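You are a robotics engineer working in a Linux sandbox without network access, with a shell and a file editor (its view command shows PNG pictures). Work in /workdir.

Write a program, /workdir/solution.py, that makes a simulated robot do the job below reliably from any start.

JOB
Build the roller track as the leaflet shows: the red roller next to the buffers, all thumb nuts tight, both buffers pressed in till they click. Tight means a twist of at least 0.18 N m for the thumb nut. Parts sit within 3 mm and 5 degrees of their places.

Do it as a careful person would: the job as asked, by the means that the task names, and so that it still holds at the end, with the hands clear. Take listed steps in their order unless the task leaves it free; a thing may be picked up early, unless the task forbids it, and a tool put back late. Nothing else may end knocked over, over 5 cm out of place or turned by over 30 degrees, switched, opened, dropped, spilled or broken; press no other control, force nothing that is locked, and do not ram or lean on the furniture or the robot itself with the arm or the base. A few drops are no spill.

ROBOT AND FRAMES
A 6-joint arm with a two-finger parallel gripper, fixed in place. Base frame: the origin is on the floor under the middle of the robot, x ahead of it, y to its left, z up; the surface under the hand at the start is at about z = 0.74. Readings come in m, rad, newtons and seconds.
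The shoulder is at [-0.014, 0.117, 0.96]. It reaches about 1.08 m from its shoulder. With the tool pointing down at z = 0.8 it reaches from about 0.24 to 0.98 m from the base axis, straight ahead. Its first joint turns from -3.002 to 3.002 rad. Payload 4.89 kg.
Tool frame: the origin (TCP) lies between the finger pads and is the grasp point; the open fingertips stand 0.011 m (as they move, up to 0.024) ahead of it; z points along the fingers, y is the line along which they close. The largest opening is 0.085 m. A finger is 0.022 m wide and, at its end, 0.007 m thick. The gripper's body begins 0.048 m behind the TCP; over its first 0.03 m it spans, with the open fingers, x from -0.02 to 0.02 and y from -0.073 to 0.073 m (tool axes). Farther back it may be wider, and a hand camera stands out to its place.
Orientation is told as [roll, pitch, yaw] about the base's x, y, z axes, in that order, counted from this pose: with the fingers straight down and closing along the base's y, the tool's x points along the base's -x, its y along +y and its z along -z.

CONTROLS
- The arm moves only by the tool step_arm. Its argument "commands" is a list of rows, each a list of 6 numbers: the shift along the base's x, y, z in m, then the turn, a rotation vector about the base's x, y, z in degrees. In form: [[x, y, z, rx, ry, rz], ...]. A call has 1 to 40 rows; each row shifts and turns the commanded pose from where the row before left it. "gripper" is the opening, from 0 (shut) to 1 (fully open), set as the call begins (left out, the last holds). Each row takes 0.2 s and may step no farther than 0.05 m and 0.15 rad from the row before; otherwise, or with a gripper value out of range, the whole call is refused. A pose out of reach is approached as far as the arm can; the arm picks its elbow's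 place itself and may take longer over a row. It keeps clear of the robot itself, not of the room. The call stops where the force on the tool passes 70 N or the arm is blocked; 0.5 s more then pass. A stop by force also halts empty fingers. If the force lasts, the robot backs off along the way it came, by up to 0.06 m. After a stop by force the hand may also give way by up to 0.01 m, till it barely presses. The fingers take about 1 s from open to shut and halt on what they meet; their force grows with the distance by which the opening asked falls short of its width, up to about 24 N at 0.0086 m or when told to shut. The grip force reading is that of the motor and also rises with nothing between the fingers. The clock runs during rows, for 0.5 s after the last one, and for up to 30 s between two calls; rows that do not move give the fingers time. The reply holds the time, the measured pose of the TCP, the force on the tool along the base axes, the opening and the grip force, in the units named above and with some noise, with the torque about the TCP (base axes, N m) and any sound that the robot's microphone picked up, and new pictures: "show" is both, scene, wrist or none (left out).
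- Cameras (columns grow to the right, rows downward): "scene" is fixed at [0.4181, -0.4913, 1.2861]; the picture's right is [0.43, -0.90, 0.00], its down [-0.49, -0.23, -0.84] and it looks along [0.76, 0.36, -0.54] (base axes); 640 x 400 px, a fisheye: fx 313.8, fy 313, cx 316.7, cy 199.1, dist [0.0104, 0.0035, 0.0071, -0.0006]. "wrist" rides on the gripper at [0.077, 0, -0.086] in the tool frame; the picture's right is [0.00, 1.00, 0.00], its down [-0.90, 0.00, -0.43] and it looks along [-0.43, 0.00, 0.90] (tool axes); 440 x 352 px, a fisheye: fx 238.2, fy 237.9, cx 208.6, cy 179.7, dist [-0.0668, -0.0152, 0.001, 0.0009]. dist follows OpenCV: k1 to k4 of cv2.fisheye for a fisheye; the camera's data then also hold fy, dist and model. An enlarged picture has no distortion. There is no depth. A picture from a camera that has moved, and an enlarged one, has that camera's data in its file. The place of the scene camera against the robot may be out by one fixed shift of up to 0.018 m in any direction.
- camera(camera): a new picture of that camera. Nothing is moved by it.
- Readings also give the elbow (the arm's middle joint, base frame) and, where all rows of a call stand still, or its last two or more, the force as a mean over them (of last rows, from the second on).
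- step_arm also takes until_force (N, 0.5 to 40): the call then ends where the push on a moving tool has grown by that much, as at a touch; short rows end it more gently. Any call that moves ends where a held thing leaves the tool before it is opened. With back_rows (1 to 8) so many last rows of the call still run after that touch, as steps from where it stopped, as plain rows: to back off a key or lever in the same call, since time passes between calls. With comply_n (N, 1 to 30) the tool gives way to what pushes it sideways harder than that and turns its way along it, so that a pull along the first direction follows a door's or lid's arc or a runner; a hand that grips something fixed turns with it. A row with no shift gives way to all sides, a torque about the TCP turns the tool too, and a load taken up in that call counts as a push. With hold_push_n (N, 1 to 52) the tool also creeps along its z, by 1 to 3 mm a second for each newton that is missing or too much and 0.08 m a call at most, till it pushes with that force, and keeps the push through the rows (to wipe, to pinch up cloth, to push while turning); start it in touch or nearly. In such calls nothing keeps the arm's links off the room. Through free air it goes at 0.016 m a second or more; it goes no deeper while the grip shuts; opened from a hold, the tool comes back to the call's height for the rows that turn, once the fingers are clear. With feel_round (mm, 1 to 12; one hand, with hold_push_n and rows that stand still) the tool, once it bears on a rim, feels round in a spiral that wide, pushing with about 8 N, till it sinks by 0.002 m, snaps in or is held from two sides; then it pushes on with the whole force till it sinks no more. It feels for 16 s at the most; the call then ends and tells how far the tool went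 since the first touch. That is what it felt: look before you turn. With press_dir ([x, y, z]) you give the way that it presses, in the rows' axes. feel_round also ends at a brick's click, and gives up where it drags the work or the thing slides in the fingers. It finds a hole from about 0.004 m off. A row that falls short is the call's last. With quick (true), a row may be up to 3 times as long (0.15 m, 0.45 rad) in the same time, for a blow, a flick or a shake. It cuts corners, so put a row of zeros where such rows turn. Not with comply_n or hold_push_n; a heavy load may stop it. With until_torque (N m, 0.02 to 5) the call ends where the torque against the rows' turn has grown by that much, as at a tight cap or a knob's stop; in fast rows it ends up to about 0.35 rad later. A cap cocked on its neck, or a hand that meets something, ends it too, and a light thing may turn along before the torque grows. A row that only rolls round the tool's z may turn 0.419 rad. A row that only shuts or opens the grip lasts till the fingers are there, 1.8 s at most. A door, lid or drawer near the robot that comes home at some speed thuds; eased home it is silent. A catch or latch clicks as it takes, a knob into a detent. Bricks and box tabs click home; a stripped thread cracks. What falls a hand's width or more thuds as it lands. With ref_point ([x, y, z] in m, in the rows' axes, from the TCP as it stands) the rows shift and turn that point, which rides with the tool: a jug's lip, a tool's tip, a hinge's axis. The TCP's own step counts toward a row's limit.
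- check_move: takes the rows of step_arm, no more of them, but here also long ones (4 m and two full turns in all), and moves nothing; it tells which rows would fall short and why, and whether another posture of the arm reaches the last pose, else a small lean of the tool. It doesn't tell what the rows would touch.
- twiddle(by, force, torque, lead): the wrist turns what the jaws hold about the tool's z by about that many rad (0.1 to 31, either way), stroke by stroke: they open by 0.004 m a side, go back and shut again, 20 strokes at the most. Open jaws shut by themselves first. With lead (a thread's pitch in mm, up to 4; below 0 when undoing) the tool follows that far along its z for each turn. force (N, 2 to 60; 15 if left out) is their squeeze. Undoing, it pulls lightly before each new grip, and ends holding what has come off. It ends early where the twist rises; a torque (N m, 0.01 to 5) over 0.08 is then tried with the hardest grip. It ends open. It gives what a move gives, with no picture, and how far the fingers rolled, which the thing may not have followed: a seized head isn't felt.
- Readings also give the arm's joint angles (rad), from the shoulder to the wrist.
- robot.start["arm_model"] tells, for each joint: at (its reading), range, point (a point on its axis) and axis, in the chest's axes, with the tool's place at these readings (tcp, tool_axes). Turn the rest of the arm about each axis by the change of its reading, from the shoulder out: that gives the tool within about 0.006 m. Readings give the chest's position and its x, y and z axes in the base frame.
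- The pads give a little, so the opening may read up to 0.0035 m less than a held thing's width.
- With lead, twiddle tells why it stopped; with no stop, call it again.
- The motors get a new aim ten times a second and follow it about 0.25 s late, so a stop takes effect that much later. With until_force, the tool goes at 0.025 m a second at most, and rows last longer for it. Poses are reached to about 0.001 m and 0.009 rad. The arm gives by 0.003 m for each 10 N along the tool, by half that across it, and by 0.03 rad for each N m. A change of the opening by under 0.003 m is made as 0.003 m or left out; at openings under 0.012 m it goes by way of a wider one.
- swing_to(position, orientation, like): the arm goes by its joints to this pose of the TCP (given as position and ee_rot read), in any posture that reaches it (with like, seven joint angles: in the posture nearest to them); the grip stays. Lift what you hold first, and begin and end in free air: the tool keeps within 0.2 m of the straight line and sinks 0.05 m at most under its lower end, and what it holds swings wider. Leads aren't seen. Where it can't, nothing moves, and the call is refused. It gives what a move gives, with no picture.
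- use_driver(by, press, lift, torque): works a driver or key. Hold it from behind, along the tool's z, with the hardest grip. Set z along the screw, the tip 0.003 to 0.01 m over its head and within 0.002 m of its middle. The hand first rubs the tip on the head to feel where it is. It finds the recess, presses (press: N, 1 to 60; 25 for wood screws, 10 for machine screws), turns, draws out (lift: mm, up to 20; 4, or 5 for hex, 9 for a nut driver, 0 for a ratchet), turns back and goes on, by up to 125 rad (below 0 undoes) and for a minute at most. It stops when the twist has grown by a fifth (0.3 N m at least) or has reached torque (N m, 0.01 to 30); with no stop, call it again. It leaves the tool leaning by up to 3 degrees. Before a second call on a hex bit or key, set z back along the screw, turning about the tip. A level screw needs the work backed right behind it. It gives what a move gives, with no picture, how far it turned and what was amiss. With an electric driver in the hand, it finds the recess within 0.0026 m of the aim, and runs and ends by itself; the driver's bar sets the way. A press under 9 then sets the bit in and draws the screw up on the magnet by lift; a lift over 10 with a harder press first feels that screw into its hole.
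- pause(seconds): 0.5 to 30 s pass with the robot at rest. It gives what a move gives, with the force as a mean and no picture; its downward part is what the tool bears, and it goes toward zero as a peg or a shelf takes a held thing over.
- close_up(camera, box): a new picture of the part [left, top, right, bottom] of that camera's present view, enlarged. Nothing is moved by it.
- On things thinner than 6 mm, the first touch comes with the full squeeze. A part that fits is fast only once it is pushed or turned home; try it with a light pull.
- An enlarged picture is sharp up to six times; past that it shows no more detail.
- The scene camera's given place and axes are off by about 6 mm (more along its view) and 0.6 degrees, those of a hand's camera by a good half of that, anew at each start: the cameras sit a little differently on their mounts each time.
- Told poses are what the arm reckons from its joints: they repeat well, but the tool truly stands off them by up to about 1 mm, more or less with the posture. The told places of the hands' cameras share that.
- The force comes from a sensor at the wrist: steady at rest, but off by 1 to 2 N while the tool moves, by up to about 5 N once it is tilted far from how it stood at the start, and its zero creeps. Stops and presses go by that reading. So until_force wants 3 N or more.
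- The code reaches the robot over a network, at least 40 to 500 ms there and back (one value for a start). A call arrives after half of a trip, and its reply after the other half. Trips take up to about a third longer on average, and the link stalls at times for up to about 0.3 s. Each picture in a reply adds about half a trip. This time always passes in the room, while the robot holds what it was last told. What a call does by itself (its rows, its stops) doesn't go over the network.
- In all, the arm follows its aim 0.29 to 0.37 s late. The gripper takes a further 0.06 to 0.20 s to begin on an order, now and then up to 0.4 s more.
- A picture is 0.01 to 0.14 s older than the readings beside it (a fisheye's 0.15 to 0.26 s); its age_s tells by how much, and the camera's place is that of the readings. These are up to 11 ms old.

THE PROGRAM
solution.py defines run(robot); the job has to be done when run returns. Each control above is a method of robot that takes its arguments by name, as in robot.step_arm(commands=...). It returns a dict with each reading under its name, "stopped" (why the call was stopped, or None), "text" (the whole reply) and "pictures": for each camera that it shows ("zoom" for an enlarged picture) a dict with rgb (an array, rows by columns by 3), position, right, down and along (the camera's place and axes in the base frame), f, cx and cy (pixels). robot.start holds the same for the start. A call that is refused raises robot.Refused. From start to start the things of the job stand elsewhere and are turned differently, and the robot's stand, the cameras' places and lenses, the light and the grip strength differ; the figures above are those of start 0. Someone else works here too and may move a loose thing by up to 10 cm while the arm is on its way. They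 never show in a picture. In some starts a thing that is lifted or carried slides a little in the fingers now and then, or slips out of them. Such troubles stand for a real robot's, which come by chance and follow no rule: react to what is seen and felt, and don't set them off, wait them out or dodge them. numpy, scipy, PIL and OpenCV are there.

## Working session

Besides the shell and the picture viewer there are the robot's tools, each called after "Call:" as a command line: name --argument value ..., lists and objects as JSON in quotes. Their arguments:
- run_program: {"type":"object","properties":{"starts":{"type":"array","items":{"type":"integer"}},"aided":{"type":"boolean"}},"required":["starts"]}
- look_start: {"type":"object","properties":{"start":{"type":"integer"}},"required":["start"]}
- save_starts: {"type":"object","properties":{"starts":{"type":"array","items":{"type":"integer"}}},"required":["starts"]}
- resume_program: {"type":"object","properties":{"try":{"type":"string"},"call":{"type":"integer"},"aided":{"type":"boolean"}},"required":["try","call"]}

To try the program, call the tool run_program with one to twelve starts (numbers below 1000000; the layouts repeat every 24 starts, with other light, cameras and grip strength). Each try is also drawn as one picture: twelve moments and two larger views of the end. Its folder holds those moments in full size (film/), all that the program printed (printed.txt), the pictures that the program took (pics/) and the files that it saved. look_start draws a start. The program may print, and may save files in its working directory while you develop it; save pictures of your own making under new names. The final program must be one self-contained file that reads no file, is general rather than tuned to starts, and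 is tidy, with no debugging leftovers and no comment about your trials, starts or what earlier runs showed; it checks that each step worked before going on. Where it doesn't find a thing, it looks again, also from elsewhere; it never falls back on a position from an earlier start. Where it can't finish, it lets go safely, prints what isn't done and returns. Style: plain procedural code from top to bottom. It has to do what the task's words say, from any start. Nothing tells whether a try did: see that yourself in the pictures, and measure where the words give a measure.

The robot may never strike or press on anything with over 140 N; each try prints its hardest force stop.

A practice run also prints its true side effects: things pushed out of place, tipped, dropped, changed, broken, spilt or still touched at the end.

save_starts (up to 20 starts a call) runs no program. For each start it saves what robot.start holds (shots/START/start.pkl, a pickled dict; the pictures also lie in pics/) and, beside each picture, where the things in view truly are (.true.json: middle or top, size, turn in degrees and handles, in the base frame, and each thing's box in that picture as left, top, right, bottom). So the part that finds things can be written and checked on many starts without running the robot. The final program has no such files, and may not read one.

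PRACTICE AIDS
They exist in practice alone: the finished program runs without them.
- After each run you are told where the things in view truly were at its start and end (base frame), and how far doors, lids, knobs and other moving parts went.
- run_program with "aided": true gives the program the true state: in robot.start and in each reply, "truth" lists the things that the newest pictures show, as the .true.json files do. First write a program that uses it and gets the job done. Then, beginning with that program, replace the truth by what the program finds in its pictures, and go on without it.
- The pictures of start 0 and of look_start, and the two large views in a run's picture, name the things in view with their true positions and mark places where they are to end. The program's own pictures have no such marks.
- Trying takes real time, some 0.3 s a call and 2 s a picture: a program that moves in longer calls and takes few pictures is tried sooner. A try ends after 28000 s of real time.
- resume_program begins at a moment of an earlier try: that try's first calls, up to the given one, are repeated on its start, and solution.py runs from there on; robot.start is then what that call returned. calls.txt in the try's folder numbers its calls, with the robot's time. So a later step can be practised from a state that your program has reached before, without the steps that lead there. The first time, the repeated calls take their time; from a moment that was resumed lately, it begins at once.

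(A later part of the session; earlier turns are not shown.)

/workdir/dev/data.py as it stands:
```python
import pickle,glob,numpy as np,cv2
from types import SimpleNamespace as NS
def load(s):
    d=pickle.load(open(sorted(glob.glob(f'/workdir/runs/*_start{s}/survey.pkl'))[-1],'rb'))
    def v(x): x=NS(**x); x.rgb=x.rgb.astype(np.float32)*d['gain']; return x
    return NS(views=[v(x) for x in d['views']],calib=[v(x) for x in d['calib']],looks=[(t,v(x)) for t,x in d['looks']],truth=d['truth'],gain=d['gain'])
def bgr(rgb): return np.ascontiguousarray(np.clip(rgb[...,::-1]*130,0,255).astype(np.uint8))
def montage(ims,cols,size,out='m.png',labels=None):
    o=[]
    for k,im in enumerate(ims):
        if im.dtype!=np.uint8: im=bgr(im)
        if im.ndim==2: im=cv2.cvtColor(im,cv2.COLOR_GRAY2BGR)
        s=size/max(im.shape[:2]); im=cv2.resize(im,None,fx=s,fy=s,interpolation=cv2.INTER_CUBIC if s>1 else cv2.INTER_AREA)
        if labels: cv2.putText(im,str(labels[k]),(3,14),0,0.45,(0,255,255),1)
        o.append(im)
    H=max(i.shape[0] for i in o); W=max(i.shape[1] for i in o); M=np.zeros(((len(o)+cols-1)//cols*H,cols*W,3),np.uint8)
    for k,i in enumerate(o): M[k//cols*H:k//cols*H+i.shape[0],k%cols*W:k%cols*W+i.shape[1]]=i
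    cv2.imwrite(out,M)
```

```bash
cd /workdir && cat src/b_shapes.py src/c_vision.py
```

```text
# ---------------------------------------------------------------- shapes

def box(low, high):
    return np.array([[x, y, z] for x in (low[0], high[0]) for y in (low[1], high[1]) for z in (low[2], high[2])])


def lathe(axis, profile, centre=(0, 0, 0), sides=48):
    """The corners of a round body about the x or z axis, from (place along the axis, radius) pairs."""
    angles = np.arange(sides) * 2 * np.pi / sides
    rings = [np.c_[np.full(sides, at), radius * np.cos(angles), radius * np.sin(angles)] for at, radius in profile]
    return np.roll(np.vstack(rings), -'xyz'.index(axis) // 2, axis=1) + centre


def flat_rim(centre, radius, up=1, way=-1):
    """A round edge on a face that looks up or down: points, the face's normals, and the ways into the dark."""
    ring = lathe('z', [(0, 1.0)], sides=36)
    return np.stack([centre + radius * ring, np.tile([0, 0, up], (36, 1)), way * ring])


def cap_rim(x):
    """The edge between a roller's tube and its black end cap, in the same form."""
    ring = lathe('x', [(0, 1.0)], sides=96)
    return np.stack([[x, 0, 0] + 0.015 * ring, ring, np.tile([np.sign(x), 0, 0], (96, 1))])


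def patch(length, width, ends=0.15):
    """What a part looks like from above, as (x0, x1, y0, y1, weight) boxes: its colour inside and not around."""
    x, y = length / 2, width / 2
    return [(-x, x, -y, y, 1.0), (-x, x, y + 0.004, y + 0.01, -0.4), (-x, x, -y - 0.01, -y - 0.004, -0.4),
            (x + 0.004, x + 0.01, -y, y, -ends), (-x - 0.01, -x - 0.004, -y, y, -ends)]


def roller(name, colour):
    tube = 'steel' if colour == 'grey' else colour
    pieces = [(tube, lathe('x', [(-0.066, 0.015), (0.066, 0.015)]))]
    for end in (-1, 1):
        pieces += [(None, lathe('x', [(0.0655 * end, 0.015), (0.07 * end, 0.015)])),
                   ('steel', lathe('x', [(0.069 * end, 0.003), (0.083 * end, 0.003)], sides=24))]
    return SimpleNamespace(name=name, colour=colour, pattern=patch(0.132, 0.028), headings=36, height=0.024,
                           pieces=pieces, rims=[('steel', cap_rim(x)) for x in (-0.066, 0.066)], axis=0,
                           rests=[pose((0, 0, 0.015)), pose((0, 0, CRADLE_Z))])


# Each part has its origin in its middle; a round one is round about its axis. Its colour is looked for at height over
# the bench. rests lists the poses in which it may stand or lie there.
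NUT_ON_SIDE, NUT_ON_HEAD = about('y', np.pi / 2), about('y', np.pi)
RAIL_ON_SIDE, RAIL_TOPPLING = about('x', np.pi / 2), about('x', np.radians(35))
LIFTS = (0.004, 0.02, 0.036, 0.052, 0.068)
CRADLE_Z, CRADLE_BAY = 0.026, box((-0.066, -0.038, 0), (0.066, 0.038, 0))
STEEL_ROLLER = roller('steel roller', 'grey')
RED_ROLLER = roller('red roller', 'red')
ROLLERS = (STEEL_ROLLER, RED_ROLLER)
AXLE_ENDS = np.array([[-0.083, 0, 0], [0.083, 0, 0]])
RAIL = SimpleNamespace(name='guide rail', colour='yellow', pattern=patch(0.3, 0.018), headings=120, height=0.008,
                       pieces=[('yellow', box((-0.15, -0.009, -0.008), (0.15, 0.009, 0.008)))], axis=None,
                       rims=[('yellow', flat_rim((x, 0, 0.008 * up), 0.0035, up))
                             for x in (-0.1, 0.1) for up in (-1, 1)],
                       rests=[pose((0, 0, 0.008)), raised(RAIL_ON_SIDE, 0.009)])
NUT = SimpleNamespace(name='thumb nut', colour='black', pattern=patch(0.024, 0.024, 0.4), headings=2, height=0.008,
                      pieces=[('black', lathe('z', [(-0.004, 0.0123), (0.008, 0.0123)])),
                              ('brass', lathe('z', [(-0.008, 0.007), (-0.003, 0.007)]))], axis=2,
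                      rims=[('black', flat_rim((0, 0, 0.008), 0.0032)), ('brass', flat_rim((0, 0, -0.008), 0.0032, -1)),
                            ('brass', flat_rim((0, 0, -0.008), 0.007, -1, 1))],
                      rests=[pose((0, 0, 0.008)), raised(NUT_ON_HEAD, 0.008),
                             *(raised(about('z', k * np.pi / 4) @ NUT_ON_SIDE, 0.0125) for k in range(8))])
BUFFER = SimpleNamespace(name='buffer', colour='orange', pattern=patch(0.044, 0.019), headings=18, height=0.01,
                         pieces=[('orange', lathe('x', [(0.0228, 0.0081), (0.016, 0.01), (-0.0228, 0.01)])),
                                 ('grey', lathe('x', [(-0.0225, 0.003), (-0.033, 0.003), (-0.0343, 0.002)]))],
                         axis=0, rims=[], rests=[pose((0, 0, 0.01)), pose((0, 0, 0.01), (0, 0, np.pi)),
                                                 pose((0, 0, 0.0375), (0, -np.pi / 2, 0))])

# The frame and the leaflet have their origins on the bench. The frame's x points to the buffers.
SLOT_X, SLOT_Z = (-0.125, -0.075, -0.025, 0.025, 0.075, 0.125), 0.036
STUD_X, STUD_Y, STUD_TOP, RAIL_Z = 0.1, 0.081, 0.07, 0.052
SOCKET_X, SOCKET_Y, SOCKET_Z = 0.1625, 0.036, 0.024
THREAD_RUN, NUT_TWIST = 0.0055, 0.26
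FRAME_SIZE = np.array([0.35, 0.18])
ROUND_FRAME = FRAME_SIZE / 2 + 0.06
FRAME = SimpleNamespace(name='frame', colour='blue', headings=90, height=0.028, rims=[],
                        pieces=[('blue', box((-0.175, 0.072, 0.004), (0.175, 0.09, 0.044))),
                                ('blue', box((-0.175, -0.09, 0.004), (0.175, -0.072, 0.044))),
                                ('blue', box((0.15, -0.072, 0.004), (0.175, 0.072, 0.024))),
                                ('blue', box((-0.175, -0.072, 0.004), (-0.15, 0.072, 0.024)))],
                        pattern=[(-0.175, 0.175, 0.072, 0.09, 0.25), (-0.175, 0.175, -0.09, -0.072, 0.25),
                                 (0.15, 0.175, -0.09, 0.09, 0.25), (-0.175, -0.15, -0.09, 0.09, 0.25),
                                 (-0.13, 0.13, -0.05, 0.05, -1.0)])
LEAFLET = SimpleNamespace(name='leaflet', colour='mat', headings=180, height=0.0,
                          pieces=[(None, box((-0.21, -0.097 * (1 - t), 0), (0.21, 0.097 * (1 - t), 0.265 * (t + 0.05))))
                                  for t in np.arange(0, 1, 0.05)],
                          pattern=[(-0.21, 0.21, -0.11, -0.099, 0.5), (-0.21, 0.21, -0.095, -0.084, -0.5),
                                   (-0.21, 0.21, -0.08, 0.05, -1.0), (0.215, 0.235, -0.097, -0.07, 0.25),
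                                   (-0.235, -0.215, -0.097, -0.07, 0.25), (0.19, 0.21, -0.097, -0.07, -0.25),
                                   (-0.21, -0.19, -0.097, -0.07, -0.25)])


# The lower half of a ball that holds one of the wrist's joints.
WRIST_BALL = 0.062 * lathe('z', [(0, 1.0), (-0.7, 0.7), (-1.0, 0.1)], sides=8)


def finger_tip(opening):
    """How far the fingertips stand ahead of the TCP."""
    return np.sqrt(0.0571 ** 2 - (opening / 2 - 0.0058) ** 2) - 0.0327


def hand_pieces(opening):
    """The hand as clouds of points in the tool's axes, each with the room that it wants around it."""
    tip, half = finger_tip(opening), opening / 2
    sections = [(0.011, half, half + 0.0065, tip), (0.011, half, half + 0.0065, tip - 0.038),
                (0.007, half, half + 0.012, tip - 0.005), (0.008, half, half + 0.02, tip - 0.03),
                (0.014, half, half + 0.02, tip - 0.03), (0.018, half - 0.003, half + 0.031, tip - 0.045),
                (0.018, half - 0.003, half + 0.031, tip - 0.045), (0.021, 0.0, 0.062 + 0.13 * opening, -0.068)]
    pieces = []
    for first, second, margin in zip(sections[::2], sections[1::2], (0.004, 0.004, 0.008, 0.012)):
        cloud = np.array([[x, y, z] for thick, inner, outer, z in np.linspace(first, second, 5)
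                          for x in (-thick, 0, thick) for y in np.linspace(inner, outer, 3)])
        pieces += [(cloud, margin), (cloud * [1, -1, 1], margin)]
    pieces.append((np.vstack([box((-0.021, -y, -0.078), (0.021, y, -0.05)) for y in (0.0, 0.02, 0.04)]), 0.012))
    pieces.append((lathe('z', [(z, 0.042) for z in np.arange(-0.08, -0.2, -0.025)], sides=16), 0.02))
    pieces.append((np.vstack([box((x, -0.02, -0.122), (x + 0.035, 0.02, -0.083)) for x in (0.04, 0.075)]), 0.02))
    return pieces


# ---------------------------------------------------------------- pictures

def make_view(job, picture):
    """A picture with its camera's data. The first one sets the camera's place on the hand and the colour balance."""
    u, _, vt = np.linalg.svd(np.column_stack([picture['right'], picture['down'], picture['along']]))
    rgb = cv2.GaussianBlur(picture['rgb'].astype(np.float32), (0, 0), 0.6)
    if job.gain is None:
        green = (rgb[..., 1] > 1.15 * rgb[..., 0]) & (rgb[..., 1] > 1.08 * rgb[..., 2]) & (rgb[..., 1] > 40)
        job.gain = (MAT_COLOUR / np.median(rgb[green], axis=0)).astype(np.float32)
        job.eye = apply(inverse(job.tool), picture['position'])
    dist = picture.get('dist')
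    return SimpleNamespace(told=pose(apply(job.tool, job.eye), u @ vt), rgb=rgb * job.gain, tool=job.tool,
                           opening=job.width, focal=np.array([picture['f'], picture.get('fy', picture['f'])]),
                           centre=np.array([picture['cx'], picture['cy']]) - (0 if dist is None else 0.5), dist=dist)


def to_pixels(view, points):
    """Where points given in the camera's axes fall in the picture."""
    if view.dist is None:
        return view.centre + view.focal * points[..., :2] / np.maximum(points[..., 2:], 1e-3)
    radius = np.maximum(np.hypot(points[..., 0], points[..., 1]), 1e-9)
    angle = np.minimum(np.arctan2(radius, points[..., 2]), 1.4)
    bent = angle * np.polyval([*view.dist[::-1], 1], angle ** 2)
    return view.centre + view.focal * points[..., :2] * (bent / radius)[..., None]


def project(job, view, points):
    return to_pixels(view, apply(inverse(view.told @ job.mount), points))


def sample(image, pixels):
    """The image at a two-dimensional array of places; zero outside."""
    return cv2.remap(image, pixels.astype(np.float32), None, cv2.INTER_LINEAR)


def has_colour(rgb, colour):
    """How well pixels match one of COLOURS, from 0 to 1."""
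    logs = np.log(rgb + 0.02)
    features = logs[..., 0] - logs[..., 1], logs[..., 2] - logs[..., 1], rgb.max(-1)
    inside = [np.minimum(value - low, high - value) for value, (low, high) in zip(features, COLOURS[colour])]
    return np.clip(0.5 + np.min(inside, axis=0) / 0.06, 0, 1)


def clear_pixels(job, view, load=None):
    """1 where the picture shows the room, 0 where the hand, its load or the lens's rim is in the way."""
    clear = np.ones(view.rgb.shape[:2], np.float32)
    for cloud in [cloud for cloud, _ in hand_pieces(view.opening)[:-2]] + ([] if load is None else [load]):
        hull = cv2.convexHull(np.rint(project(job, view, apply(view.tool, cloud))).astype(np.int32))
        cv2.fillConvexPoly(clear, hull, 0)
        cv2.polylines(clear, [hull], True, 0, int(0.025 * view.focal[0]))
    if view.dist is not None:
        rows, columns = np.indices(clear.shape)
        clear[np.hypot(columns - view.centre[0], rows - view.centre[1]) > 0.92 * view.focal[0]] = 0
    return clear


def snap(job):
    return make_view(job, job.robot.camera(camera='wrist')['pictures']['wrist'])


def zoom(job, points):
    """An enlarged picture of the part of the wrist camera's view that holds the points."""
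    lens = job.lens
    pixels = project(job, lens, apply(lens.tool @ inverse(job.tool), points))
    size = np.array(lens.rgb.shape[1::-1])
    low, high = np.clip(pixels.min(0), 0, size), np.clip(pixels.max(0), 0, size)
    half = np.clip(0.55 * (high - low).max() + 12, 36, size.min() / 2)
    middle = np.clip((low + high) / 2, half, size - half)
    area = [int(value) for value in np.r_[middle - half, middle + half]]
    return make_view(job, job.robot.close_up(camera='wrist', box=area)['pictures']['zoom'])


def viewing_pose(job, point, yaw, tilt, distance, aside=0.0):
    """A tool pose from which the camera sees the point at that distance, clear of the fingers."""
    return hand_pose(point, yaw, tilt) @ pose(-job.eye - distance * unit(np.array([-0.2, aside, 1.0])))


# ---------------------------------------------------------------- finding things

def map_points(z):
    i, j = np.indices(MAP_SHAPE)
    return np.dstack([MAP_CORNER[0] + CELL * i, MAP_CORNER[1] + CELL * j, np.full(MAP_SHAPE, z)])


def to_cells(points):
    return np.clip(np.rint((points[..., :2] - MAP_CORNER) / CELL).astype(int), 0, np.array(MAP_SHAPE) - 1)


def mosaic(job, views, colour, points):
    """How much of a colour the views show at the points, steep views counting most."""
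    total, weights = np.zeros((2, *points.shape[:2]), np.float32)
    for view in views:
        pixels = project(job, view, points)
        steepness = unit(view.told[:3, 3] - points)[..., 2]
        weight = sample(clear_pixels(job, view), pixels) * steepness ** 8
        total += weight * sample(has_colour(view.rgb, colour), pixels)
        weights += weight
    return total / (weights + 0.002)


def search(job, kind, views, near=None, within=0.0, least=0.3):
    """Where the kind's pattern shows on the bench, as (score, pose) pairs, best first."""
    points = map_points(job.table + kind.height)
    size = int(np.hypot(*np.abs(kind.pattern).max(0)[[1, 3]]) / CELL) + 6
    if near is not None:
        low, high = to_cells(near + np.array([[-1], [1]]) * (within + size * CELL))
        points = points[low[0]:high[0] + 1, low[1]:high[1] + 1]
    colours = mosaic(job, views, kind.colour, points)
    i, j = (np.indices((2 * size + 1,) * 2) - size) * CELL
    best, headings = np.full((2, *colours.shape), -1.0)
    for yaw in np.arange(kind.headings) * (2 if kind is LEAFLET else 1) * np.pi / kind.headings:
        x, y = i * np.cos(yaw) + j * np.sin(yaw), j * np.cos(yaw) - i * np.sin(yaw)
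        kernel = 0
        for x0, x1, y0, y1, weight in kind.pattern:
            inside = np.clip(0.5 + np.minimum(np.minimum(x - x0, x1 - x), np.minimum(y - y0, y1 - y)) / CELL, 0, 1)
            kernel = kernel + weight * inside / inside.sum()
        score = cv2.filter2D(colours, -1, kernel, borderType=cv2.BORDER_CONSTANT)
        headings[score > best] = yaw
        best = np.maximum(best, score)
    if near is not None:
        best[np.linalg.norm(points[..., :2] - near[:2], axis=-1) > within] = -1
    else:
        best[~job.bench] = -1
    found = []
    x0, x1, y0, y1, _ = kind.pattern[0]
    while best.max() > least and len(found) < 12:
        cell = np.unravel_index(best.argmax(), best.shape)
        place = pose(points[cell]) @ about('z', headings[cell])
        found.append((best[cell], place))
        local = np.abs(apply(inverse(place), points))
        best[(local[..., 0] < 1.6 * x1) & (local[..., 1] < 1.6 * abs(y1))] = -1
    return found


def outline(kind, eye, step):
    """The edges of a part as seen from eye: points, normals square to the line of sight, colour, whether a rim."""
    ahead = unit(unit(corners(kind) - eye).mean(0))
    across = unit(np.cross(ahead, [0.3, 0.5, 0.1]))
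    cones, edges = [], []
    for colour, piece in kind.pieces:
        seen = (piece - eye) @ np.c_[across, np.cross(ahead, across), ahead]
        flat = (seen[:, :2] / np.maximum(seen[:, 2:], 1e-3)).astype(np.float32)
        first = piece[cv2.convexHull(flat, returnPoints=False)[:, 0]]
        last = np.roll(first, -1, axis=0)
        normals = unit(np.cross(first - eye, last - eye))
        normals *= -np.sign(normals @ (piece.mean(0) - eye))[:, None]
        cones.append(normals)
        run = np.r_[0, np.cumsum(np.linalg.norm(unit(last - eye) - unit(first - eye), axis=1))]
        stops = np.arange(step / 2, run[-1], step)
        side = np.searchsorted(run, stops) - 1
        share = ((stops - run[side]) / np.diff(run)[side])[:, None]
        edges.append((first[side] + share * (last - first)[side], normals[side], colour))
    shown = []
    for own, (points, normals, colour) in zip(cones, edges):
        if colour is not None:
            free = np.ones(len(points), bool)
            for cone in cones:
                free &= cone is own or (unit(points - eye) @ cone.T).max(1) > step / 2
            shown.append((points[free], normals[free], colour, False))
    for colour, (points, faces, ways) in kind.rims:
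        normals = unit(np.cross(np.cross(faces, ways), points - eye))
        normals *= np.sign((normals * ways).sum(1))[:, None]
        facing = (unit(eye - points) * faces).sum(1) > 0.35
        shown.append((points[facing], normals[facing], colour, True))
    return shown


def corners(kind):
    return np.vstack([piece for _, piece in kind.pieces])


def measure_edges(job, kind, place, view, clear, reach):
    """Looks along the normals of the outline for the real edges.

    Returns rows of point, normal, distance to the edge (NaN where there is none), its blur, and 1 for a telling detail.
    """
    to_camera = inverse(view.told @ job.mount) @ place
    eye = inverse(to_camera)[:3, 3]
    rows = [np.zeros((0, 9))]
    for points, normals, colour, rim in outline(kind, eye, 3 / view.focal[0]):
        if len(points):
            pixels = to_pixels(view, apply(to_camera, points))
            keep = (sample(clear, pixels[None])[0] > 0.99) & (np.minimum(pixels, clear.shape[::-1] - pixels) > 7).all(1)
            points, normals = points[keep], normals[keep]
        if not len(points):
            continue
        pixel = np.linalg.norm(points - eye, axis=1) / view.focal[0]
        count = int(max(2 * reach / np.median(pixel), 4))
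        offsets = 0.5 * pixel[:, None] * np.arange(-count - 6, count + 7)
        probes = points[:, None] + offsets[..., None] * normals[:, None]
        line = sample(view.rgb, to_pixels(view, apply(to_camera, probes)))
        inner, outer = line[:, :-12], line[:, 12:]
        if rim:
            gate = np.clip((0.8 - outer.max(-1) / (inner.max(-1) + 0.01)) / 0.2, 0, 1) * (outer.max(-1) > 0.005)
            gate = gate * (colour == 'steel' or (has_colour(inner, 'brass') > 0.5) == (colour != 'black'))
        elif colour == 'steel':
            gate = np.where(inner.sum(-1) > outer.sum(-1), 1.0, 0.6) * (outer.max(-1) > 0.005)
        elif colour == 'black':
            gate = (inner.max(-1) < 0.8) * (inner.sum(-1) < 0.85 * outer.sum(-1))
        elif colour == 'blue':
            gate = has_colour(inner, colour) * has_colour(outer / (outer.max(-1, keepdims=True) + 0.01), 'mat')
        else:
            gate = has_colour(inner, colour) * (1 - has_colour(outer, colour)) * (outer.max(-1) > 0.005)
        change = np.linalg.norm(line[:, 7:-5] - line[:, 5:-7], axis=2)
        sharp = np.maximum(change - cv2.blur(change, (21, 1), borderType=cv2.BORDER_REPLICATE), 0)
        strength = np.sqrt(sharp) * gate * (1 - 0.3 * np.linspace(-1, 1, 2 * count + 1) ** 2)
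        each = np.arange(len(points))
        peak = np.clip(strength.argmax(1), 2, 2 * count - 2)
        peak += np.stack([change[each, peak + k] for k in (-1, 0, 1)]).argmax(0) - 1
        before, at, after = (change[each, peak + k] for k in (-1, 0, 1))
        fine = np.clip(0.5 * (before - after) / np.minimum(before - 2 * at + after, -1e-6), -1, 1)
        distance = np.where(strength.max(1) > 0.08, 0.5 * pixel * (peak + fine - count), np.nan)
        blur = pixel + 0.001 * (colour == 'black' and not rim)
        rows.append(np.c_[points, normals, distance, blur, np.full(len(points), rim or colour == 'brass')])
    return np.vstack(rows)


def as_vector(m):
    return np.r_[m[:3, 3], Rotation.from_matrix(m[:3, :3]).as_rotvec()]


def fit(job, kind, guess, views, freedom, reach=0.008, calibrate=False, load=None):
    """Fits a part's outline to the views. freedom says how far it may lie off guess, along and about its own axes.

    With calibrate, the camera's place on the hand is fitted too. Returns the pose and the share of the outline found.
    """
    place = guess
    masks = [clear_pixels(job, view, load) for view in views]
    trust = 1 / np.maximum(np.r_[freedom, np.repeat([0.01, 0.02], 3) * calibrate], 1e-8) ** 2
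    for reach in np.geomspace(reach, 0.0015, 6):
        edges = [measure_edges(job, kind, place, view, clear, reach) for view, clear in zip(views, masks)]
        slopes, gaps, weights = [], [], []
        for view, rows in zip(views, edges):
            rows = rows[~np.isnan(rows[:, 6])]
            points, normals = rows[:, :3], rows[:, 3:6]
            to_camera = inverse(view.told @ job.mount) @ place
            seen, facing = apply(to_camera, points), normals @ to_camera[:3, :3].T
            slopes.append(np.c_[normals, np.cross(points, normals), -facing, -np.cross(seen, facing)])
            gaps.append(rows[:, 6])
            weights.append(20 / (len(rows) + 20) / (0.0001 + 0.25 * rows[:, 7]) ** 2)
        slopes, gaps, weights = np.vstack(slopes), np.concatenate(gaps), np.concatenate(weights)
        gone = np.r_[as_vector(inverse(guess) @ place), as_vector(job.mount) * calibrate]
        step = np.zeros(12)
        for tolerance in (1.0, 0.5, 0.3, 0.3):
            weighted = slopes.T * weights / (1 + ((gaps - slopes @ step) / (tolerance * reach)) ** 2)
            step = np.linalg.solve(weighted @ slopes + np.diag(trust), weighted @ gaps - trust * gone)
        place = place @ pose(step[:3], step[3:6])
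        if calibrate:
            job.mount = job.mount @ pose(step[6:9], step[9:])
    return place, min(share_found(rows) for rows in edges)


def share_found(edges):
    """The share of an outline that a view bears out, allowing for a small error in the camera's told place."""
    normals, gaps, detail = edges[:, 3:6], edges[:, 6], edges[:, 8] > 0
    seen = ~np.isnan(gaps)
    shift = np.linalg.solve(normals[seen].T @ normals[seen] + 3 * np.eye(3), normals[seen].T @ gaps[seen])
    hits = np.abs(gaps - normals @ shift) < 0.0005 + 0.5 * edges[:, 7]
    share = hits.sum() / (len(edges) + 5)
    return min(share, hits[detail].mean() + 0.3) if detail.sum() > 12 else share


def freedom_of(kind, place, leaning):
    """How far a part may be off along and about its own axes: in every way if it leans, else only on the level."""
    upright = np.abs(place[2, :3]) > 0.9
    freedom = np.r_[0.03 * (leaning | ~upright), 0.4 * (leaning | upright)]
    if kind.axis is not None:
        freedom[3 + kind.axis] = 0
    return freedom


def identify(job, kind, spot, views):
    """Fits a part, lying on the bench or leaning on something, to two views of a spot. None if it isn't one."""
    sight = np.mean([view.told[:3, 3] for view in views], axis=0) - spot[:3, 3]
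    trials = [(along, 0, 0) for along in (0, 0.012, -0.012, 0.024, -0.024)]
    trials += [(0, lift, slope) for slope in ((0, 0.4, -0.4) if kind.axis == 0 else [0]) for lift in LIFTS]
    best, most = None, 0.0
    for along, lift, slope in trials:
        for rest in kind.rests:
            guess = pose(sight * (rest[2, 3] + lift - kind.height) / sight[2]) @ spot
            guess = guess @ pose((along, 0, 0), (0, slope, 0)) @ pose(turn=rest[:3, :3])
            place, share = fit(job, kind, guess, views, freedom_of(kind, guess, lift > 0))
            merit = share - 0.1 * (lift > 0) - 0.3 * (place[2, 2] < 0.7)
            if share > 0.55 and merit > most:
                best, most = SimpleNamespace(kind=kind, place=place, leaning=lift > 0, views=views, share=share), merit
        if best and best.share > 0.77:
            break
    return best
```

```bash
cd /workdir && cat /tmp/m.py; ls dev; cat dev/lib.py; cat dev/hook.py; cat dev/show.py; ls runs | tail -30
```

```text
exec(open('/workdir/dev/lib.py').read())
import zlib,json
def state(run,n):
    st=pickle.loads(zlib.decompress(open('/workdir/runs/%s/state%d.pkl'%(run,n),'rb').read()))
    job=NS(**st); job.shoulder=np.array([.06,0,.96]); job.steps=list_steps(); job.misses=[]; job.held=None
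    for s,d in zip(job.steps,job.done): s.done=d
    job.heights=np.round(job.heights.astype(float),4); measure_room(job); return job
if __name__=='__main__':
    job=state('034_start60',12); R=loadrun('034_start60'); F=getfit(R,64)
    tool=F.views[0].tool; tool=raised(tool,-0.05); arm=posture(job,tool)
    print(tool.round(3)); print(arm.joints*1e3, np.degrees(arm.angles))
    forearm = np.linspace(arm.joints[2], job.shoulder, 12)[1:4] + [0, 0, 0.015]
    for c in np.vstack([arm.joints,forearm]):
        p=c+WRIST_BALL; print(c*1e3,'gap',room_at(job,p,0.0125).min()*1e3,'low',(p[:,2].min()-0.74)*1e3, 'frame',apply(inverse(job.frame),c)*1e3)
    h=(np.clip(job.heights/0.1,0,1)*255).astype(np.uint8); im=cv2.cvtColor(h,cv2.COLOR_GRAY2BGR)
    for c in np.vstack([arm.joints,tool[:3,3]]): cv2.circle(im,tuple(to_cells(c)[::-1].tolist()),25 if c[2]>0.79 else 3,(0,0,255))
    im=cv2.resize(im[200:480,160:520][::-1,::-1],None,fx=1.5,fy=1.5)
    R=loadrun('034_start69'); F=getfit(R,11); b=cv2.resize(F.views[0].raw[...,::-1],(420,420))
    cv2.imwrite('/tmp/o.png',np.hstack([im,b]))
aft.sh
base0.py
conv.py
data.py
drops.py
ed.py
exp1.py
exp2.py
exp3.py
exp4.py
exp5.py
exp6.py
exp7.py
exp8.py
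exp9.py
geo1.py
geo2.py
geo3.py
hmap.py
hook.py
inject.py
lay.py
lg.sh
lib.py
mont.py
mounts.pkl
odd.sh
ortho0.py
refit.py
restore.py
resume.py
show.py
stats.py
t1.py
t2.py
t3.py
vis.py
x0.npy
x_survey.py
import sys,glob; sys.path.insert(0,'/workdir/dev')
from data import *
exec(''.join(open(f).read() for f in sorted(glob.glob('/workdir/src/*.py'))))
np.set_printoptions(precision=2,suppress=True,linewidth=220)
def loadjob(s):
    D=load(s)
    for v in D.views+D.calib+[v for t,v in D.looks]: v.opening=0.085; v.rgb=cv2.GaussianBlur(v.rgb,(0,0),0.6)
    job=NS(mount=np.eye(4),table=0.74,shoulder=np.array([0.06,0,0.96]),lens=D.views[0],gain=D.gain,bench=np.ones(MAP_SHAPE,bool))
    return job,D
def draw(job,kind,place,view,reach=0.0015,scale=2):
    im=cv2.resize(bgr(view.rgb),None,fx=scale,fy=scale,interpolation=cv2.INTER_CUBIC); clear=clear_pixels(job,view)
    for c in cv2.findContours(cv2.resize((clear<0.5).astype(np.uint8),None,fx=scale,fy=scale),cv2.RETR_LIST,cv2.CHAIN_APPROX_NONE)[0]: cv2.polylines(im,[c],True,(255,0,255))
    rows=measure_edges(job,kind,place,view,clear,reach)
    if len(rows):
      for r,u in zip(rows,project(job,view,apply(place,rows[:,:3]))):
        cv2.circle(im,tuple(np.rint((u+.5)*scale-.5).astype(int).tolist()),1,(255,0,0) if np.isnan(r[6]) else (0,255,255) if abs(r[6])<0.0005+.5*r[7] else (0,0,255),-1)
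    return im
def vec(m): v=as_vector(m); return np.r_[v[:3]*1e3,np.degrees(v[3:])]
import pickle,os
from PIL import Image
def rundir(r):
    g=glob.glob('/workdir/runs/%s*'%r); return g[0]
def loadrun(r):
    d=rundir(r); R=NS(**pickle.load(open(d+'/dev.pkl','rb'))); R.dir=d; R.cache={}
    files=sorted([f for f in glob.glob(d+'/pics/*.png') if not os.path.basename(f).startswith('000')],key=lambda f:int(os.path.basename(f).split('_')[0]))
    lines=[l.split() for l in open(d+'/calls.txt')]
    calls=[int(l[0]) for l in lines if l[3] in('camera','close_up')]
    off=R.__dict__.get('ncalls') and len(lines)-R.ncalls or (193 if '020_' in d else 0)
    calls=[c-off for c in calls if c>off]
    R.files=dict(zip(calls,files[-len(calls):]))
    return R
def getview(R,n):
    if n not in R.cache:
        f=R.files[n]
        raw=np.asarray(Image.open(f).convert('RGB'))
        R.cache[n]=NS(**R.views[n],raw=raw,rgb=cv2.GaussianBlur(raw.astype(np.float32),(0,0),0.6)*R.gain)
    return R.cache[n]
KINDS={k.name:k for k in (STEEL_ROLLER,RED_ROLLER,RAIL,NUT,BUFFER,FRAME)}
def getfit(R,i):
    F=NS(**R.fits[i]); F.kind=KINDS[F.kind] if isinstance(F.kind,str) else NS(pieces=F.kind,rims=[])
    F.job=NS(mount=F.mount,table=F.table,shoulder=np.array([-0.014,0.117,0.96]),gain=R.gain,bench=R.bench); F.views=[getview(R,n) for n in F.views]
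    return F
def drawfit(F,place=None,reach=0.001,size=420):
    ims=[]
    for view in F.views:
        scale=size/view.rgb.shape[0]
        im=cv2.resize(bgr(view.rgb),None,fx=scale,fy=scale,interpolation=cv2.INTER_CUBIC); clear=clear_pixels(F.job,view,F.load)
        for c in cv2.findContours(cv2.resize((clear<0.5).astype(np.uint8),None,fx=scale,fy=scale),cv2.RETR_LIST,cv2.CHAIN_APPROX_NONE)[0]: cv2.polylines(im,[c],True,(255,0,255))
        p=F.place if place is None else place
        rows=measure_edges(F.job,F.kind,p,view,clear,reach)
        if len(rows):
          for r,u in zip(rows,project(F.job,view,apply(p,rows[:,:3]))):
            cv2.circle(im,tuple(np.rint((u+.5)*scale-.5).astype(int).tolist()),1,(255,0,0) if np.isnan(r[6]) else (0,255,255) if abs(r[6])<0.0005+.5*r[7] else (0,0,255),-1)
        ims.append(im)
    return ims
def sheet(ims,out='/tmp/o.png',cols=3):
    h=max(i.shape[0] for i in ims); w=max(i.shape[1] for i in ims); rows=(len(ims)+cols-1)//cols
    S=np.zeros((rows*h,cols*w,3),np.uint8)
    for k,i in enumerate(ims): S[k//cols*h:k//cols*h+i.shape[0],k%cols*w:k%cols*w+i.shape[1]]=i
    cv2.imwrite(out,S)


# ======== development logging (not part of the final program)
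import pickle, time, traceback
np.set_printoptions(precision=2, suppress=True, linewidth=220)
_LOG = open('log.txt', 'w'); _S = dict(n=0, clock=0, fits=[], truth={}, calls=0)
def _w(*a): print('%6.1f c%d' % (_S['clock'], _S['calls']), *a, file=_LOG); _LOG.flush()
def _vec(m): v = as_vector(m); return np.r_[v[:3] * 1e3, np.degrees(v[3:])]
def _wrap(name, after):
    f = globals()[name]
    def g(*a, **k):
        r = f(*a, **k); after(r, *a, **k); return r
    globals()[name] = g
_KN = {'hardest press of base, trunk or arm so far', 'stops so far', 'stopped', 'text', 'clock', 'position', 'ee_rot', 'contact_force', 'torque', 'grip_width', 'gripper_force', 'joint angles', 'elbow', 'chest position', 'chest axes', 'truth', 'pictures', 'arm_model', 'mean force', "joints allow a turn about the tool's z of"}
def _note(r, job, reply):
    _S['clock'] = reply['clock']; _S['job'] = job
    extra = {k: v for k, v in reply.items() if k not in _KN and 'stopped' not in k}
    odd = [l for l in reply['text'].split('\n') if ':' not in l and l.strip()]
    if 'hold_push_n' in _S.get('args', {}): _w('   pushed', reply['position'], reply['contact_force'])
    if reply['stopped'] or extra or odd: _w('   reply', (reply['stopped'] or '').replace("the force on the tool changed by as much as was asked; the commanded pose now lies on the row's line, as far along as the tool got", 'FORCE')[:150], extra, odd, reply['position'], reply['contact_force'], reply['grip_width'])
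_wrap('note', _note)
def _view(r, job, picture): _S['n'] += 1; r.n = _S['calls']; r.raw = picture['rgb']
_wrap('make_view', _view)
def _fit(r, job, kind, guess, views, freedom, reach=0.008, calibrate=False, load=None):
    who = traceback.extract_stack()[-3].name
    if who == 'identify': return
    _w('  fit', len(_S['fits']), who, getattr(kind, 'name', 'assembly'), 'share %.2f' % r[1], 'moved', _vec(inverse(guess) @ r[0]), 'at', r[0][:3, 3] * 1e3, *(['mount', _vec(job.mount)] if calibrate else []))
    _S['fits'].append(dict(who=who, kind=getattr(kind, 'name', None) or kind.pieces, guess=guess, place=r[0], share=r[1], freedom=freedom, reach=reach, load=load, mount=job.mount, table=job.table, views=[v.n for v in views]))
    for v in views: _S.setdefault('views', {})[v.n] = {k: x for k, x in vars(v).items() if k not in ('rgb', 'raw')}
_wrap('fit', _fit)
def _ident(r, job, kind, spot, views):
    _w('  fit', len(_S['fits']), 'identify', kind.name, *(['NONE', spot[:3, 3] * 1e3] if r is None else ['share %.2f' % r.share, 'leaning' * r.leaning, 'up %.0f' % np.degrees(np.arccos(np.clip(r.place[2, 2], -1, 1))), 'at', r.place[:3, 3] * 1e3]))
    _S['fits'].append(dict(who='identify', kind=kind.name, guess=spot, place=r.place if r else spot, share=r.share if r else 0, load=None, mount=job.mount, table=job.table, views=[v.n for v in views]))
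    for v in views: _S.setdefault('views', {})[v.n] = {k: x for k, x in vars(v).items() if k not in ('rgb', 'raw')}
_wrap('identify', _ident)
_wrap('search', lambda r, job, kind, views, *a, **k: _w('  search', kind.name, len(views), ' '.join('%.2f@%.3f,%.3f' % (s, *p[:2, 3]) for s, p in r[:8])))
def _grasp(r, job, part):
    h, p = r
    if h is None: return _w('  no grasp')
    t = p @ h.tool
    _w('  grasp cost %.2f crowd %.2f open %.0f final %s tilt %.0f r %.3f spare %.3f' % (h.cost, crowding(job, t, hand_pieces(h.opening)), h.opening * 1e3, h.final, np.degrees(np.arccos(min(1, -t[2, 2]))), polar(job, p[:3, 3])[1], posture(job, t).spare), _vec(h.tool @ pose(turn=FINGERS_DOWN)))
_wrap('plan_grasp', _grasp)
_wrap('descend', lambda r, job, goal, *a: _w('  descend', 'free' if r else 'TOUCH', 'off', (job.tool - goal)[:3, 3] * 1e3, _vec(inverse(goal) @ job.tool)[3:]))
_wrap('set_opening', lambda r, job, w: w == 0 and _w('  shut', job.width))
_wrap('pick', lambda r, job, part: _w(' pick', part.kind.name, r, job.width))
for _n in ('put_down', 'survey', 'lower_home', 'press_home', 'check_seat', 'find_frame'): _wrap(_n, lambda r, job, *a, _n=_n, **k: _w(' ' + _n, r))
_wrap('travel', lambda r, job, goal: r or _w('  TRAVEL SHORT', (job.tool - goal)[:3, 3] * 1e3))
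_move = move
def move(job, poses, *a, **k):
    if job.held and job.held.kind in (NUT, BUFFER) and len(poses) > 2: _w('  carry', len(poses), 'over', sum(on_frame(job, m[:3, 3], 0.0) for m in poses))
    return _move(job, poses, *a, **k)
_wrap('do_step', lambda r, job, step: _w('STEP', step.kind.name, step.done))
class _Robot:
    def __init__(s, r): s.r = r; s.start = r.start; s.Refused = r.Refused
    def __getattr__(s, n):
        def f(**k):
            _S['calls'] += 1; _S['args'] = k; r = getattr(s.r, n)(**k)
            if r.get('truth') and r.get('pictures'): _S['last_truth'] = r['truth']
            return r
        return f
_run = run
def run(robot):
    try: _run(_Robot(robot))
    finally:
        job = _S['job']
        pickle.dump(dict(ncalls=_S['calls'], fits=_S['fits'], views=_S.get('views'), gain=job.gain, heights=job.heights.astype(np.float16), frame=job.frame, leaflet=job.leaflet, bench=job.bench, table=job.table), open('dev.pkl', 'wb'))
def _truth(r, job, picture): pass
def _true_near(job, kind, point):
    name = {'buffer': 'rubber buffer'}.get(kind.name, kind.name)
    c = [t for t in _S.get('last_truth') or [] if t['name'] == name]
    return min(c, key=lambda t: np.linalg.norm(np.array(t['centre']) - point)) if c else None
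def _ml(r, job):
    if not job.held: return
    if r > 0.0012: _w('   SLID', job.held.kind.name, round(r * 1e3, 1))
    p = job.tool @ job.held.place; t = _true_near(job, job.held.kind, p[:3, 3])
    if t: _w('   true-est in tool axes', job.tool[:3, :3].T @ (np.array(t['centre']) - p[:3, 3]) * 1e3, 'yaw', t['yaw'], 'tilt', t['tilt'], t['foot_top_z'], 'held', _vec(job.held.place @ pose(turn=FINGERS_DOWN)))
_wrap('measure_load', _ml)
def _save(r, job, step):
    if _S.get('saved_survey') != job.surveys:
        _S['saved_survey'] = job.surveys
        pickle.dump([{k: (x.astype(np.float16) if k == 'rgb' else x) for k, x in vars(v).items() if k != 'raw'} for v in job.views], open('views%d.pkl' % job.surveys, 'wb'))
    st = {k: getattr(job, k) for k in ('gain', 'eye', 'mount', 'frame', 'table', 'leaflet', 'bench', 'leads', 'surveys')}
    st['heights'] = job.heights.astype(np.float32); st['done'] = [s.done for s in job.steps]
    import zlib; open('state%d.pkl' % sum(st['done']), 'wb').write(zlib.compress(pickle.dumps(st), 1))
_wrap('do_step', _save)
exec(open('/workdir/dev/lib.py').read())
ims=[]
for a in sys.argv[2:]:
    if ':' in a: R=loadrun(a.split(':')[0]); a=a.split(':')[1]
    F=getfit(R,int(a))
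    for im in drawfit(F):
        cv2.putText(im,'%s %s %.2f'%(a,F.who,F.share),(4,14),0,0.5,(255,255,255),1); ims.append(im)
sheet(ims,cols=int(sys.argv[1]))
034_start63
034_start64
034_start65
034_start66
034_start67
034_start68
034_start69
034_start70
034_start71
035_start62
036_start72
036_start73
036_start74
036_start75
036_start76
036_start77
036_start78
036_start79
036_start80
036_start81
036_start82
036_start83
037_start28
037_start29
037_start31
037_start33
037_start34
037_start35
037_start37
037_start40
```

```bash
cd /workdir && python dev/show.py 2 037_start40:70; ls runs/037_start40; tail -70 runs/037_start40/log.txt | cut -c1-220
```

```text
calls.txt
dev.pkl
film
film.png
log.txt
pics
printed.txt
solution.py
state1.pkl
state10.pkl
state2.pkl
state3.pkl
state4.pkl
state5.pkl
state6.pkl
state7.pkl
state8.pkl
state9.pkl
views1.pkl
1579.9 c529   fit 72 identify thumb nut share 0.81 leaning up 36 at [ 672.56 -239.76  750.03]
1579.9 c529   grasp cost 1.97 crowd 9.16 open 40 final False tilt 12 r 0.658 spare 0.228 [ -7.53   0.    20.83   0.   -28.     0.  ]
1589.9 c532   fit 73 pick thumb nut share 0.81 moved [-0.34  0.16  0.37  0.22  0.15 -0.  ] at [ 672.61 -239.51  750.49]
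1593.6 c533    reply stopped in row 10: FORCE {} [] [0.6793, -0.2391, 0.7893] [0.6, -1.1, -0.4] 0.04
1593.6 c533   descend TOUCH off [-0.06 -0.18 17.72] [-0.23  0.05  0.09]
1597.5 c535  pick thumb nut False 0.04
1600.1 c537   search thumb nut 1 0.75@0.675,-0.240 0.59@0.703,-0.085 0.42@0.715,-0.135 0.34@0.620,-0.072 0.34@0.660,-0.070 0.33@0.600,-0.242 0.32@0.560,-0.200 0.31@0.530,-0.152
1605.6 c541   fit 74 identify thumb nut share 0.82 leaning up 36 at [ 672.44 -239.41  751.62]
1605.6 c541   grasp cost 2.53 crowd 9.21 open 33 final False tilt 10 r 0.658 spare 0.274 [-10.36   0.    20.17   0.   -38.     0.  ]
1616.0 c544   fit 75 pick thumb nut share 0.76 moved [ 0.2   0.19 -0.25  0.52  0.16 -0.  ] at [ 672.52 -239.31  751.28]
1619.7 c545    reply stopped in row 9: FORCE {} [] [0.6772, -0.2372, 0.7914] [0.6, -0.8, -0.3] 0.0328
1619.7 c545   descend TOUCH off [ 0.26  0.23 17.96] [ 0.43 -0.08 -0.15]
1623.6 c547  pick thumb nut False 0.0328
1626.2 c549   search thumb nut 1 0.77@0.675,-0.240 0.67@0.703,-0.085 0.37@0.715,-0.135 0.34@0.560,-0.200 0.31@0.598,-0.242
1631.7 c553   fit 76 identify thumb nut share 0.80 leaning up 36 at [ 672.26 -239.19  751.49]
1631.7 c553   grasp cost 0.00 crowd 12.50 open 40 final True tilt 36 r 0.657 spare 0.097 [ 0.    0.   19.48  0.    0.    0.  ]
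1643.4 c556   fit 77 pick thumb nut share 0.81 moved [ 0.22  0.09 -0.09  0.21  0.03 -0.  ] at [ 672.4  -239.14  751.29]
1647.1 c557    reply stopped in row 10: FORCE {} [] [0.684, -0.2425, 0.7847] [2.2, -0.7, -2.2] 0.04
1647.1 c557   descend TOUCH off [ 0.42 -0.73 17.69] [ 0.04 -0.03  0.07]
1651.0 c559  pick thumb nut False 0.04
1654.2 c561   search thumb nut 1 0.74@0.675,-0.240 0.61@0.703,-0.085 0.36@0.715,-0.135 0.36@0.560,-0.200 0.35@0.598,-0.242 0.33@0.527,-0.155 0.32@0.660,-0.070
1659.7 c565   fit 78 identify thumb nut share 0.82 leaning up 36 at [ 672.61 -239.61  750.66]
1659.7 c565   grasp cost 1.75 crowd 12.50 open 40 final False tilt 21 r 0.658 spare 0.165 [ -3.76   0.    20.51   0.   -15.     0.  ]
1671.2 c568   fit 79 pick thumb nut share 0.81 moved [-0.46  0.22  0.29  0.19  0.46 -0.  ] at [ 672.47 -239.34  751.16]
1676.9 c570    reply stopped in row 3: FORCE {} [] [0.6819, -0.2424, 0.785] [1.9, -1.4, -0.6] 0.04
1676.9 c570   descend TOUCH off [ 0.46 -0.96 15.14] [-0.25 -0.09  0.13]
1680.8 c572  pick thumb nut False 0.04
1683.6 c574   search thumb nut 1 0.76@0.675,-0.240 0.62@0.703,-0.085 0.40@0.715,-0.135 0.36@0.598,-0.240 0.34@0.527,-0.155 0.34@0.560,-0.200 0.31@0.660,-0.070
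1689.1 c578   fit 80 identify thumb nut share 0.82 leaning up 36 at [ 672.66 -239.61  750.55]
1689.1 c578   grasp cost 1.75 crowd 12.50 open 40 final False tilt 21 r 0.658 spare 0.140 [ 3.76  0.   20.51  0.   15.    0.  ]
1702.7 c581   fit 81 pick thumb nut share 0.71 moved [ 0.29 -0.    0.32 -0.27  0.7  -0.  ] at [ 672.62 -239.59  750.98]
1706.5 c582    reply stopped in row 10: FORCE {} [] [0.6814, -0.2419, 0.7855] [1.7, -0.8, -0.8] 0.04
1706.5 c582   descend TOUCH off [ 0.23 -0.37 15.61] [-0.03 -0.26  0.06]
1710.3 c584  pick thumb nut False 0.04
1715.9 c586   search thumb nut 1 0.72@0.675,-0.240 0.59@0.693,-0.092 0.35@0.708,-0.140 0.35@0.552,-0.205 0.34@0.517,-0.165 0.33@0.580,-0.107 0.32@0.615,-0.077 0.32@0.608,-0.230
1722.2 c590   fit 82 identify thumb nut share 0.88 leaning up 36 at [ 672.42 -239.3   750.85]
1722.2 c590   grasp cost 0.00 crowd 12.50 open 40 final True tilt 36 r 0.657 spare 0.089 [ 0.    0.   19.48  0.    0.    0.  ]
1737.7 c593   fit 83 pick thumb nut share 0.75 moved [ 0.18  0.21  0.13  0.66 -0.53 -0.  ] at [ 672.3  -239.48  751.06]
1741.3 c594    reply stopped in row 9: FORCE {} [] [0.6836, -0.2425, 0.7849] [2.0, -0.8, -2.5] 0.04
1741.3 c594   descend TOUCH off [-0.01 -0.56 18.17] [ 0.25 -0.09  0.24]
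1745.2 c596  pick thumb nut False 0.04
1751.5 c598   search thumb nut 1 0.77@0.675,-0.240 0.63@0.693,-0.095 0.33@0.708,-0.140 0.31@0.552,-0.205 0.31@0.517,-0.165 0.31@0.615,-0.077
1757.7 c602   fit 84 identify thumb nut share 0.88 leaning up 36 at [ 672.61 -239.63  749.97]
1757.7 c602   grasp cost 1.97 crowd 12.51 open 40 final False tilt 8 r 0.658 spare 0.229 [ -7.53   0.    20.83   0.   -28.     0.  ]
1767.5 c605   fit 85 pick thumb nut share 0.88 moved [-0.19  0.08  0.25 -0.05 -0.02  0.  ] at [ 672.62 -239.55  750.27]
1773.2 c607    reply stopped in row 3: FORCE {} [] [0.6782, -0.2409, 0.7864] [0.7, -0.6, 0.0] 0.04
1773.2 c607   descend TOUCH off [-0.42 -0.26 14.83] [-0.18  0.11 -0.12]
1777.1 c609  pick thumb nut False 0.04
1779.7 c611   search thumb nut 1 0.75@0.675,-0.240 0.52@0.703,-0.082 0.46@0.715,-0.135 0.38@0.598,-0.240 0.38@0.562,-0.197 0.37@0.620,-0.070 0.36@0.657,-0.110 0.33@0.660,-0.070
1785.1 c615   fit 86 identify thumb nut share 0.82 leaning up 36 at [ 672.48 -239.57  750.8 ]
1785.1 c615   grasp cost 1.75 crowd 12.66 open 40 final False tilt 22 r 0.658 spare 0.161 [ -3.76   0.    20.51   0.   -15.     0.  ]
1797.9 c618   fit 87 pick thumb nut share 0.80 moved [-0.68  0.53  0.63  0.54  0.41  0.  ] at [ 672.31 -239.15  751.77]
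1803.5 c620    reply stopped in row 3: FORCE {} [] [0.6821, -0.2426, 0.7835] [1.1, -0.7, -1.0] 0.04
1803.5 c620   descend TOUCH off [ 0.95 -0.39 13.1 ] [-0.07  0.04  0.19]
1807.3 c622  pick thumb nut False 0.04
1810.1 c624   search thumb nut 1 0.77@0.675,-0.240 0.60@0.705,-0.077 0.38@0.718,-0.130 0.35@0.660,-0.065 0.33@0.525,-0.155 0.30@0.578,-0.217
1815.4 c628   fit 88 identify thumb nut share 0.85 leaning up 36 at [ 672.47 -239.43  751.24]
1815.4 c628   grasp cost 2.53 crowd 9.21 open 33 final False tilt 10 r 0.658 spare 0.276 [-10.36   0.    20.17   0.   -38.     0.  ]
1825.0 c631   fit 89 pick thumb nut share 0.77 moved [ 0.29  0.12 -0.28  0.04  0.05 -0.  ] at [ 672.56 -239.42  750.82]
1828.6 c632    reply stopped in row 9: FORCE {} [] [0.677, -0.2373, 0.7915] [0.4, -0.5, -0.9] 0.0328
1828.6 c632   descend TOUCH off [ 0.1   0.09 18.51] [ 0.01 -0.17  0.12]
1832.5 c634  pick thumb nut False 0.0328
1835.1 c636   search thumb nut 1 0.72@0.675,-0.240 0.61@0.703,-0.085 0.41@0.715,-0.135 0.37@0.560,-0.200 0.33@0.598,-0.242 0.33@0.527,-0.155 0.32@0.660,-0.070
1840.6 c640   fit 90 identify thumb nut share 0.81 leaning up 36 at [ 672.66 -239.59  751.02]
1840.6 c640   grasp cost 1.75 crowd 12.59 open 40 final False tilt 51 r 0.658 spare 0.031 [ 3.76  0.   20.51  0.   15.    0.  ]
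1852.9 c643   fit 91 pick thumb nut share 0.79 moved [-0.2   0.21  0.17  0.52  0.47 -0.  ] at [ 672.65 -239.36  751.27]
1856.6 c644    reply stopped in row 9: FORCE {} [] [0.688, -0.2436, 0.7811] [3.2, -1.7, -2.7] 0.04
1856.6 c644   descend TOUCH off [ 0.59 -0.64 15.55] [-0.12  0.05  0.23]
1860.5 c646  pick thumb nut False 0.04
1860.5 c646 STEP thumb nut False
```

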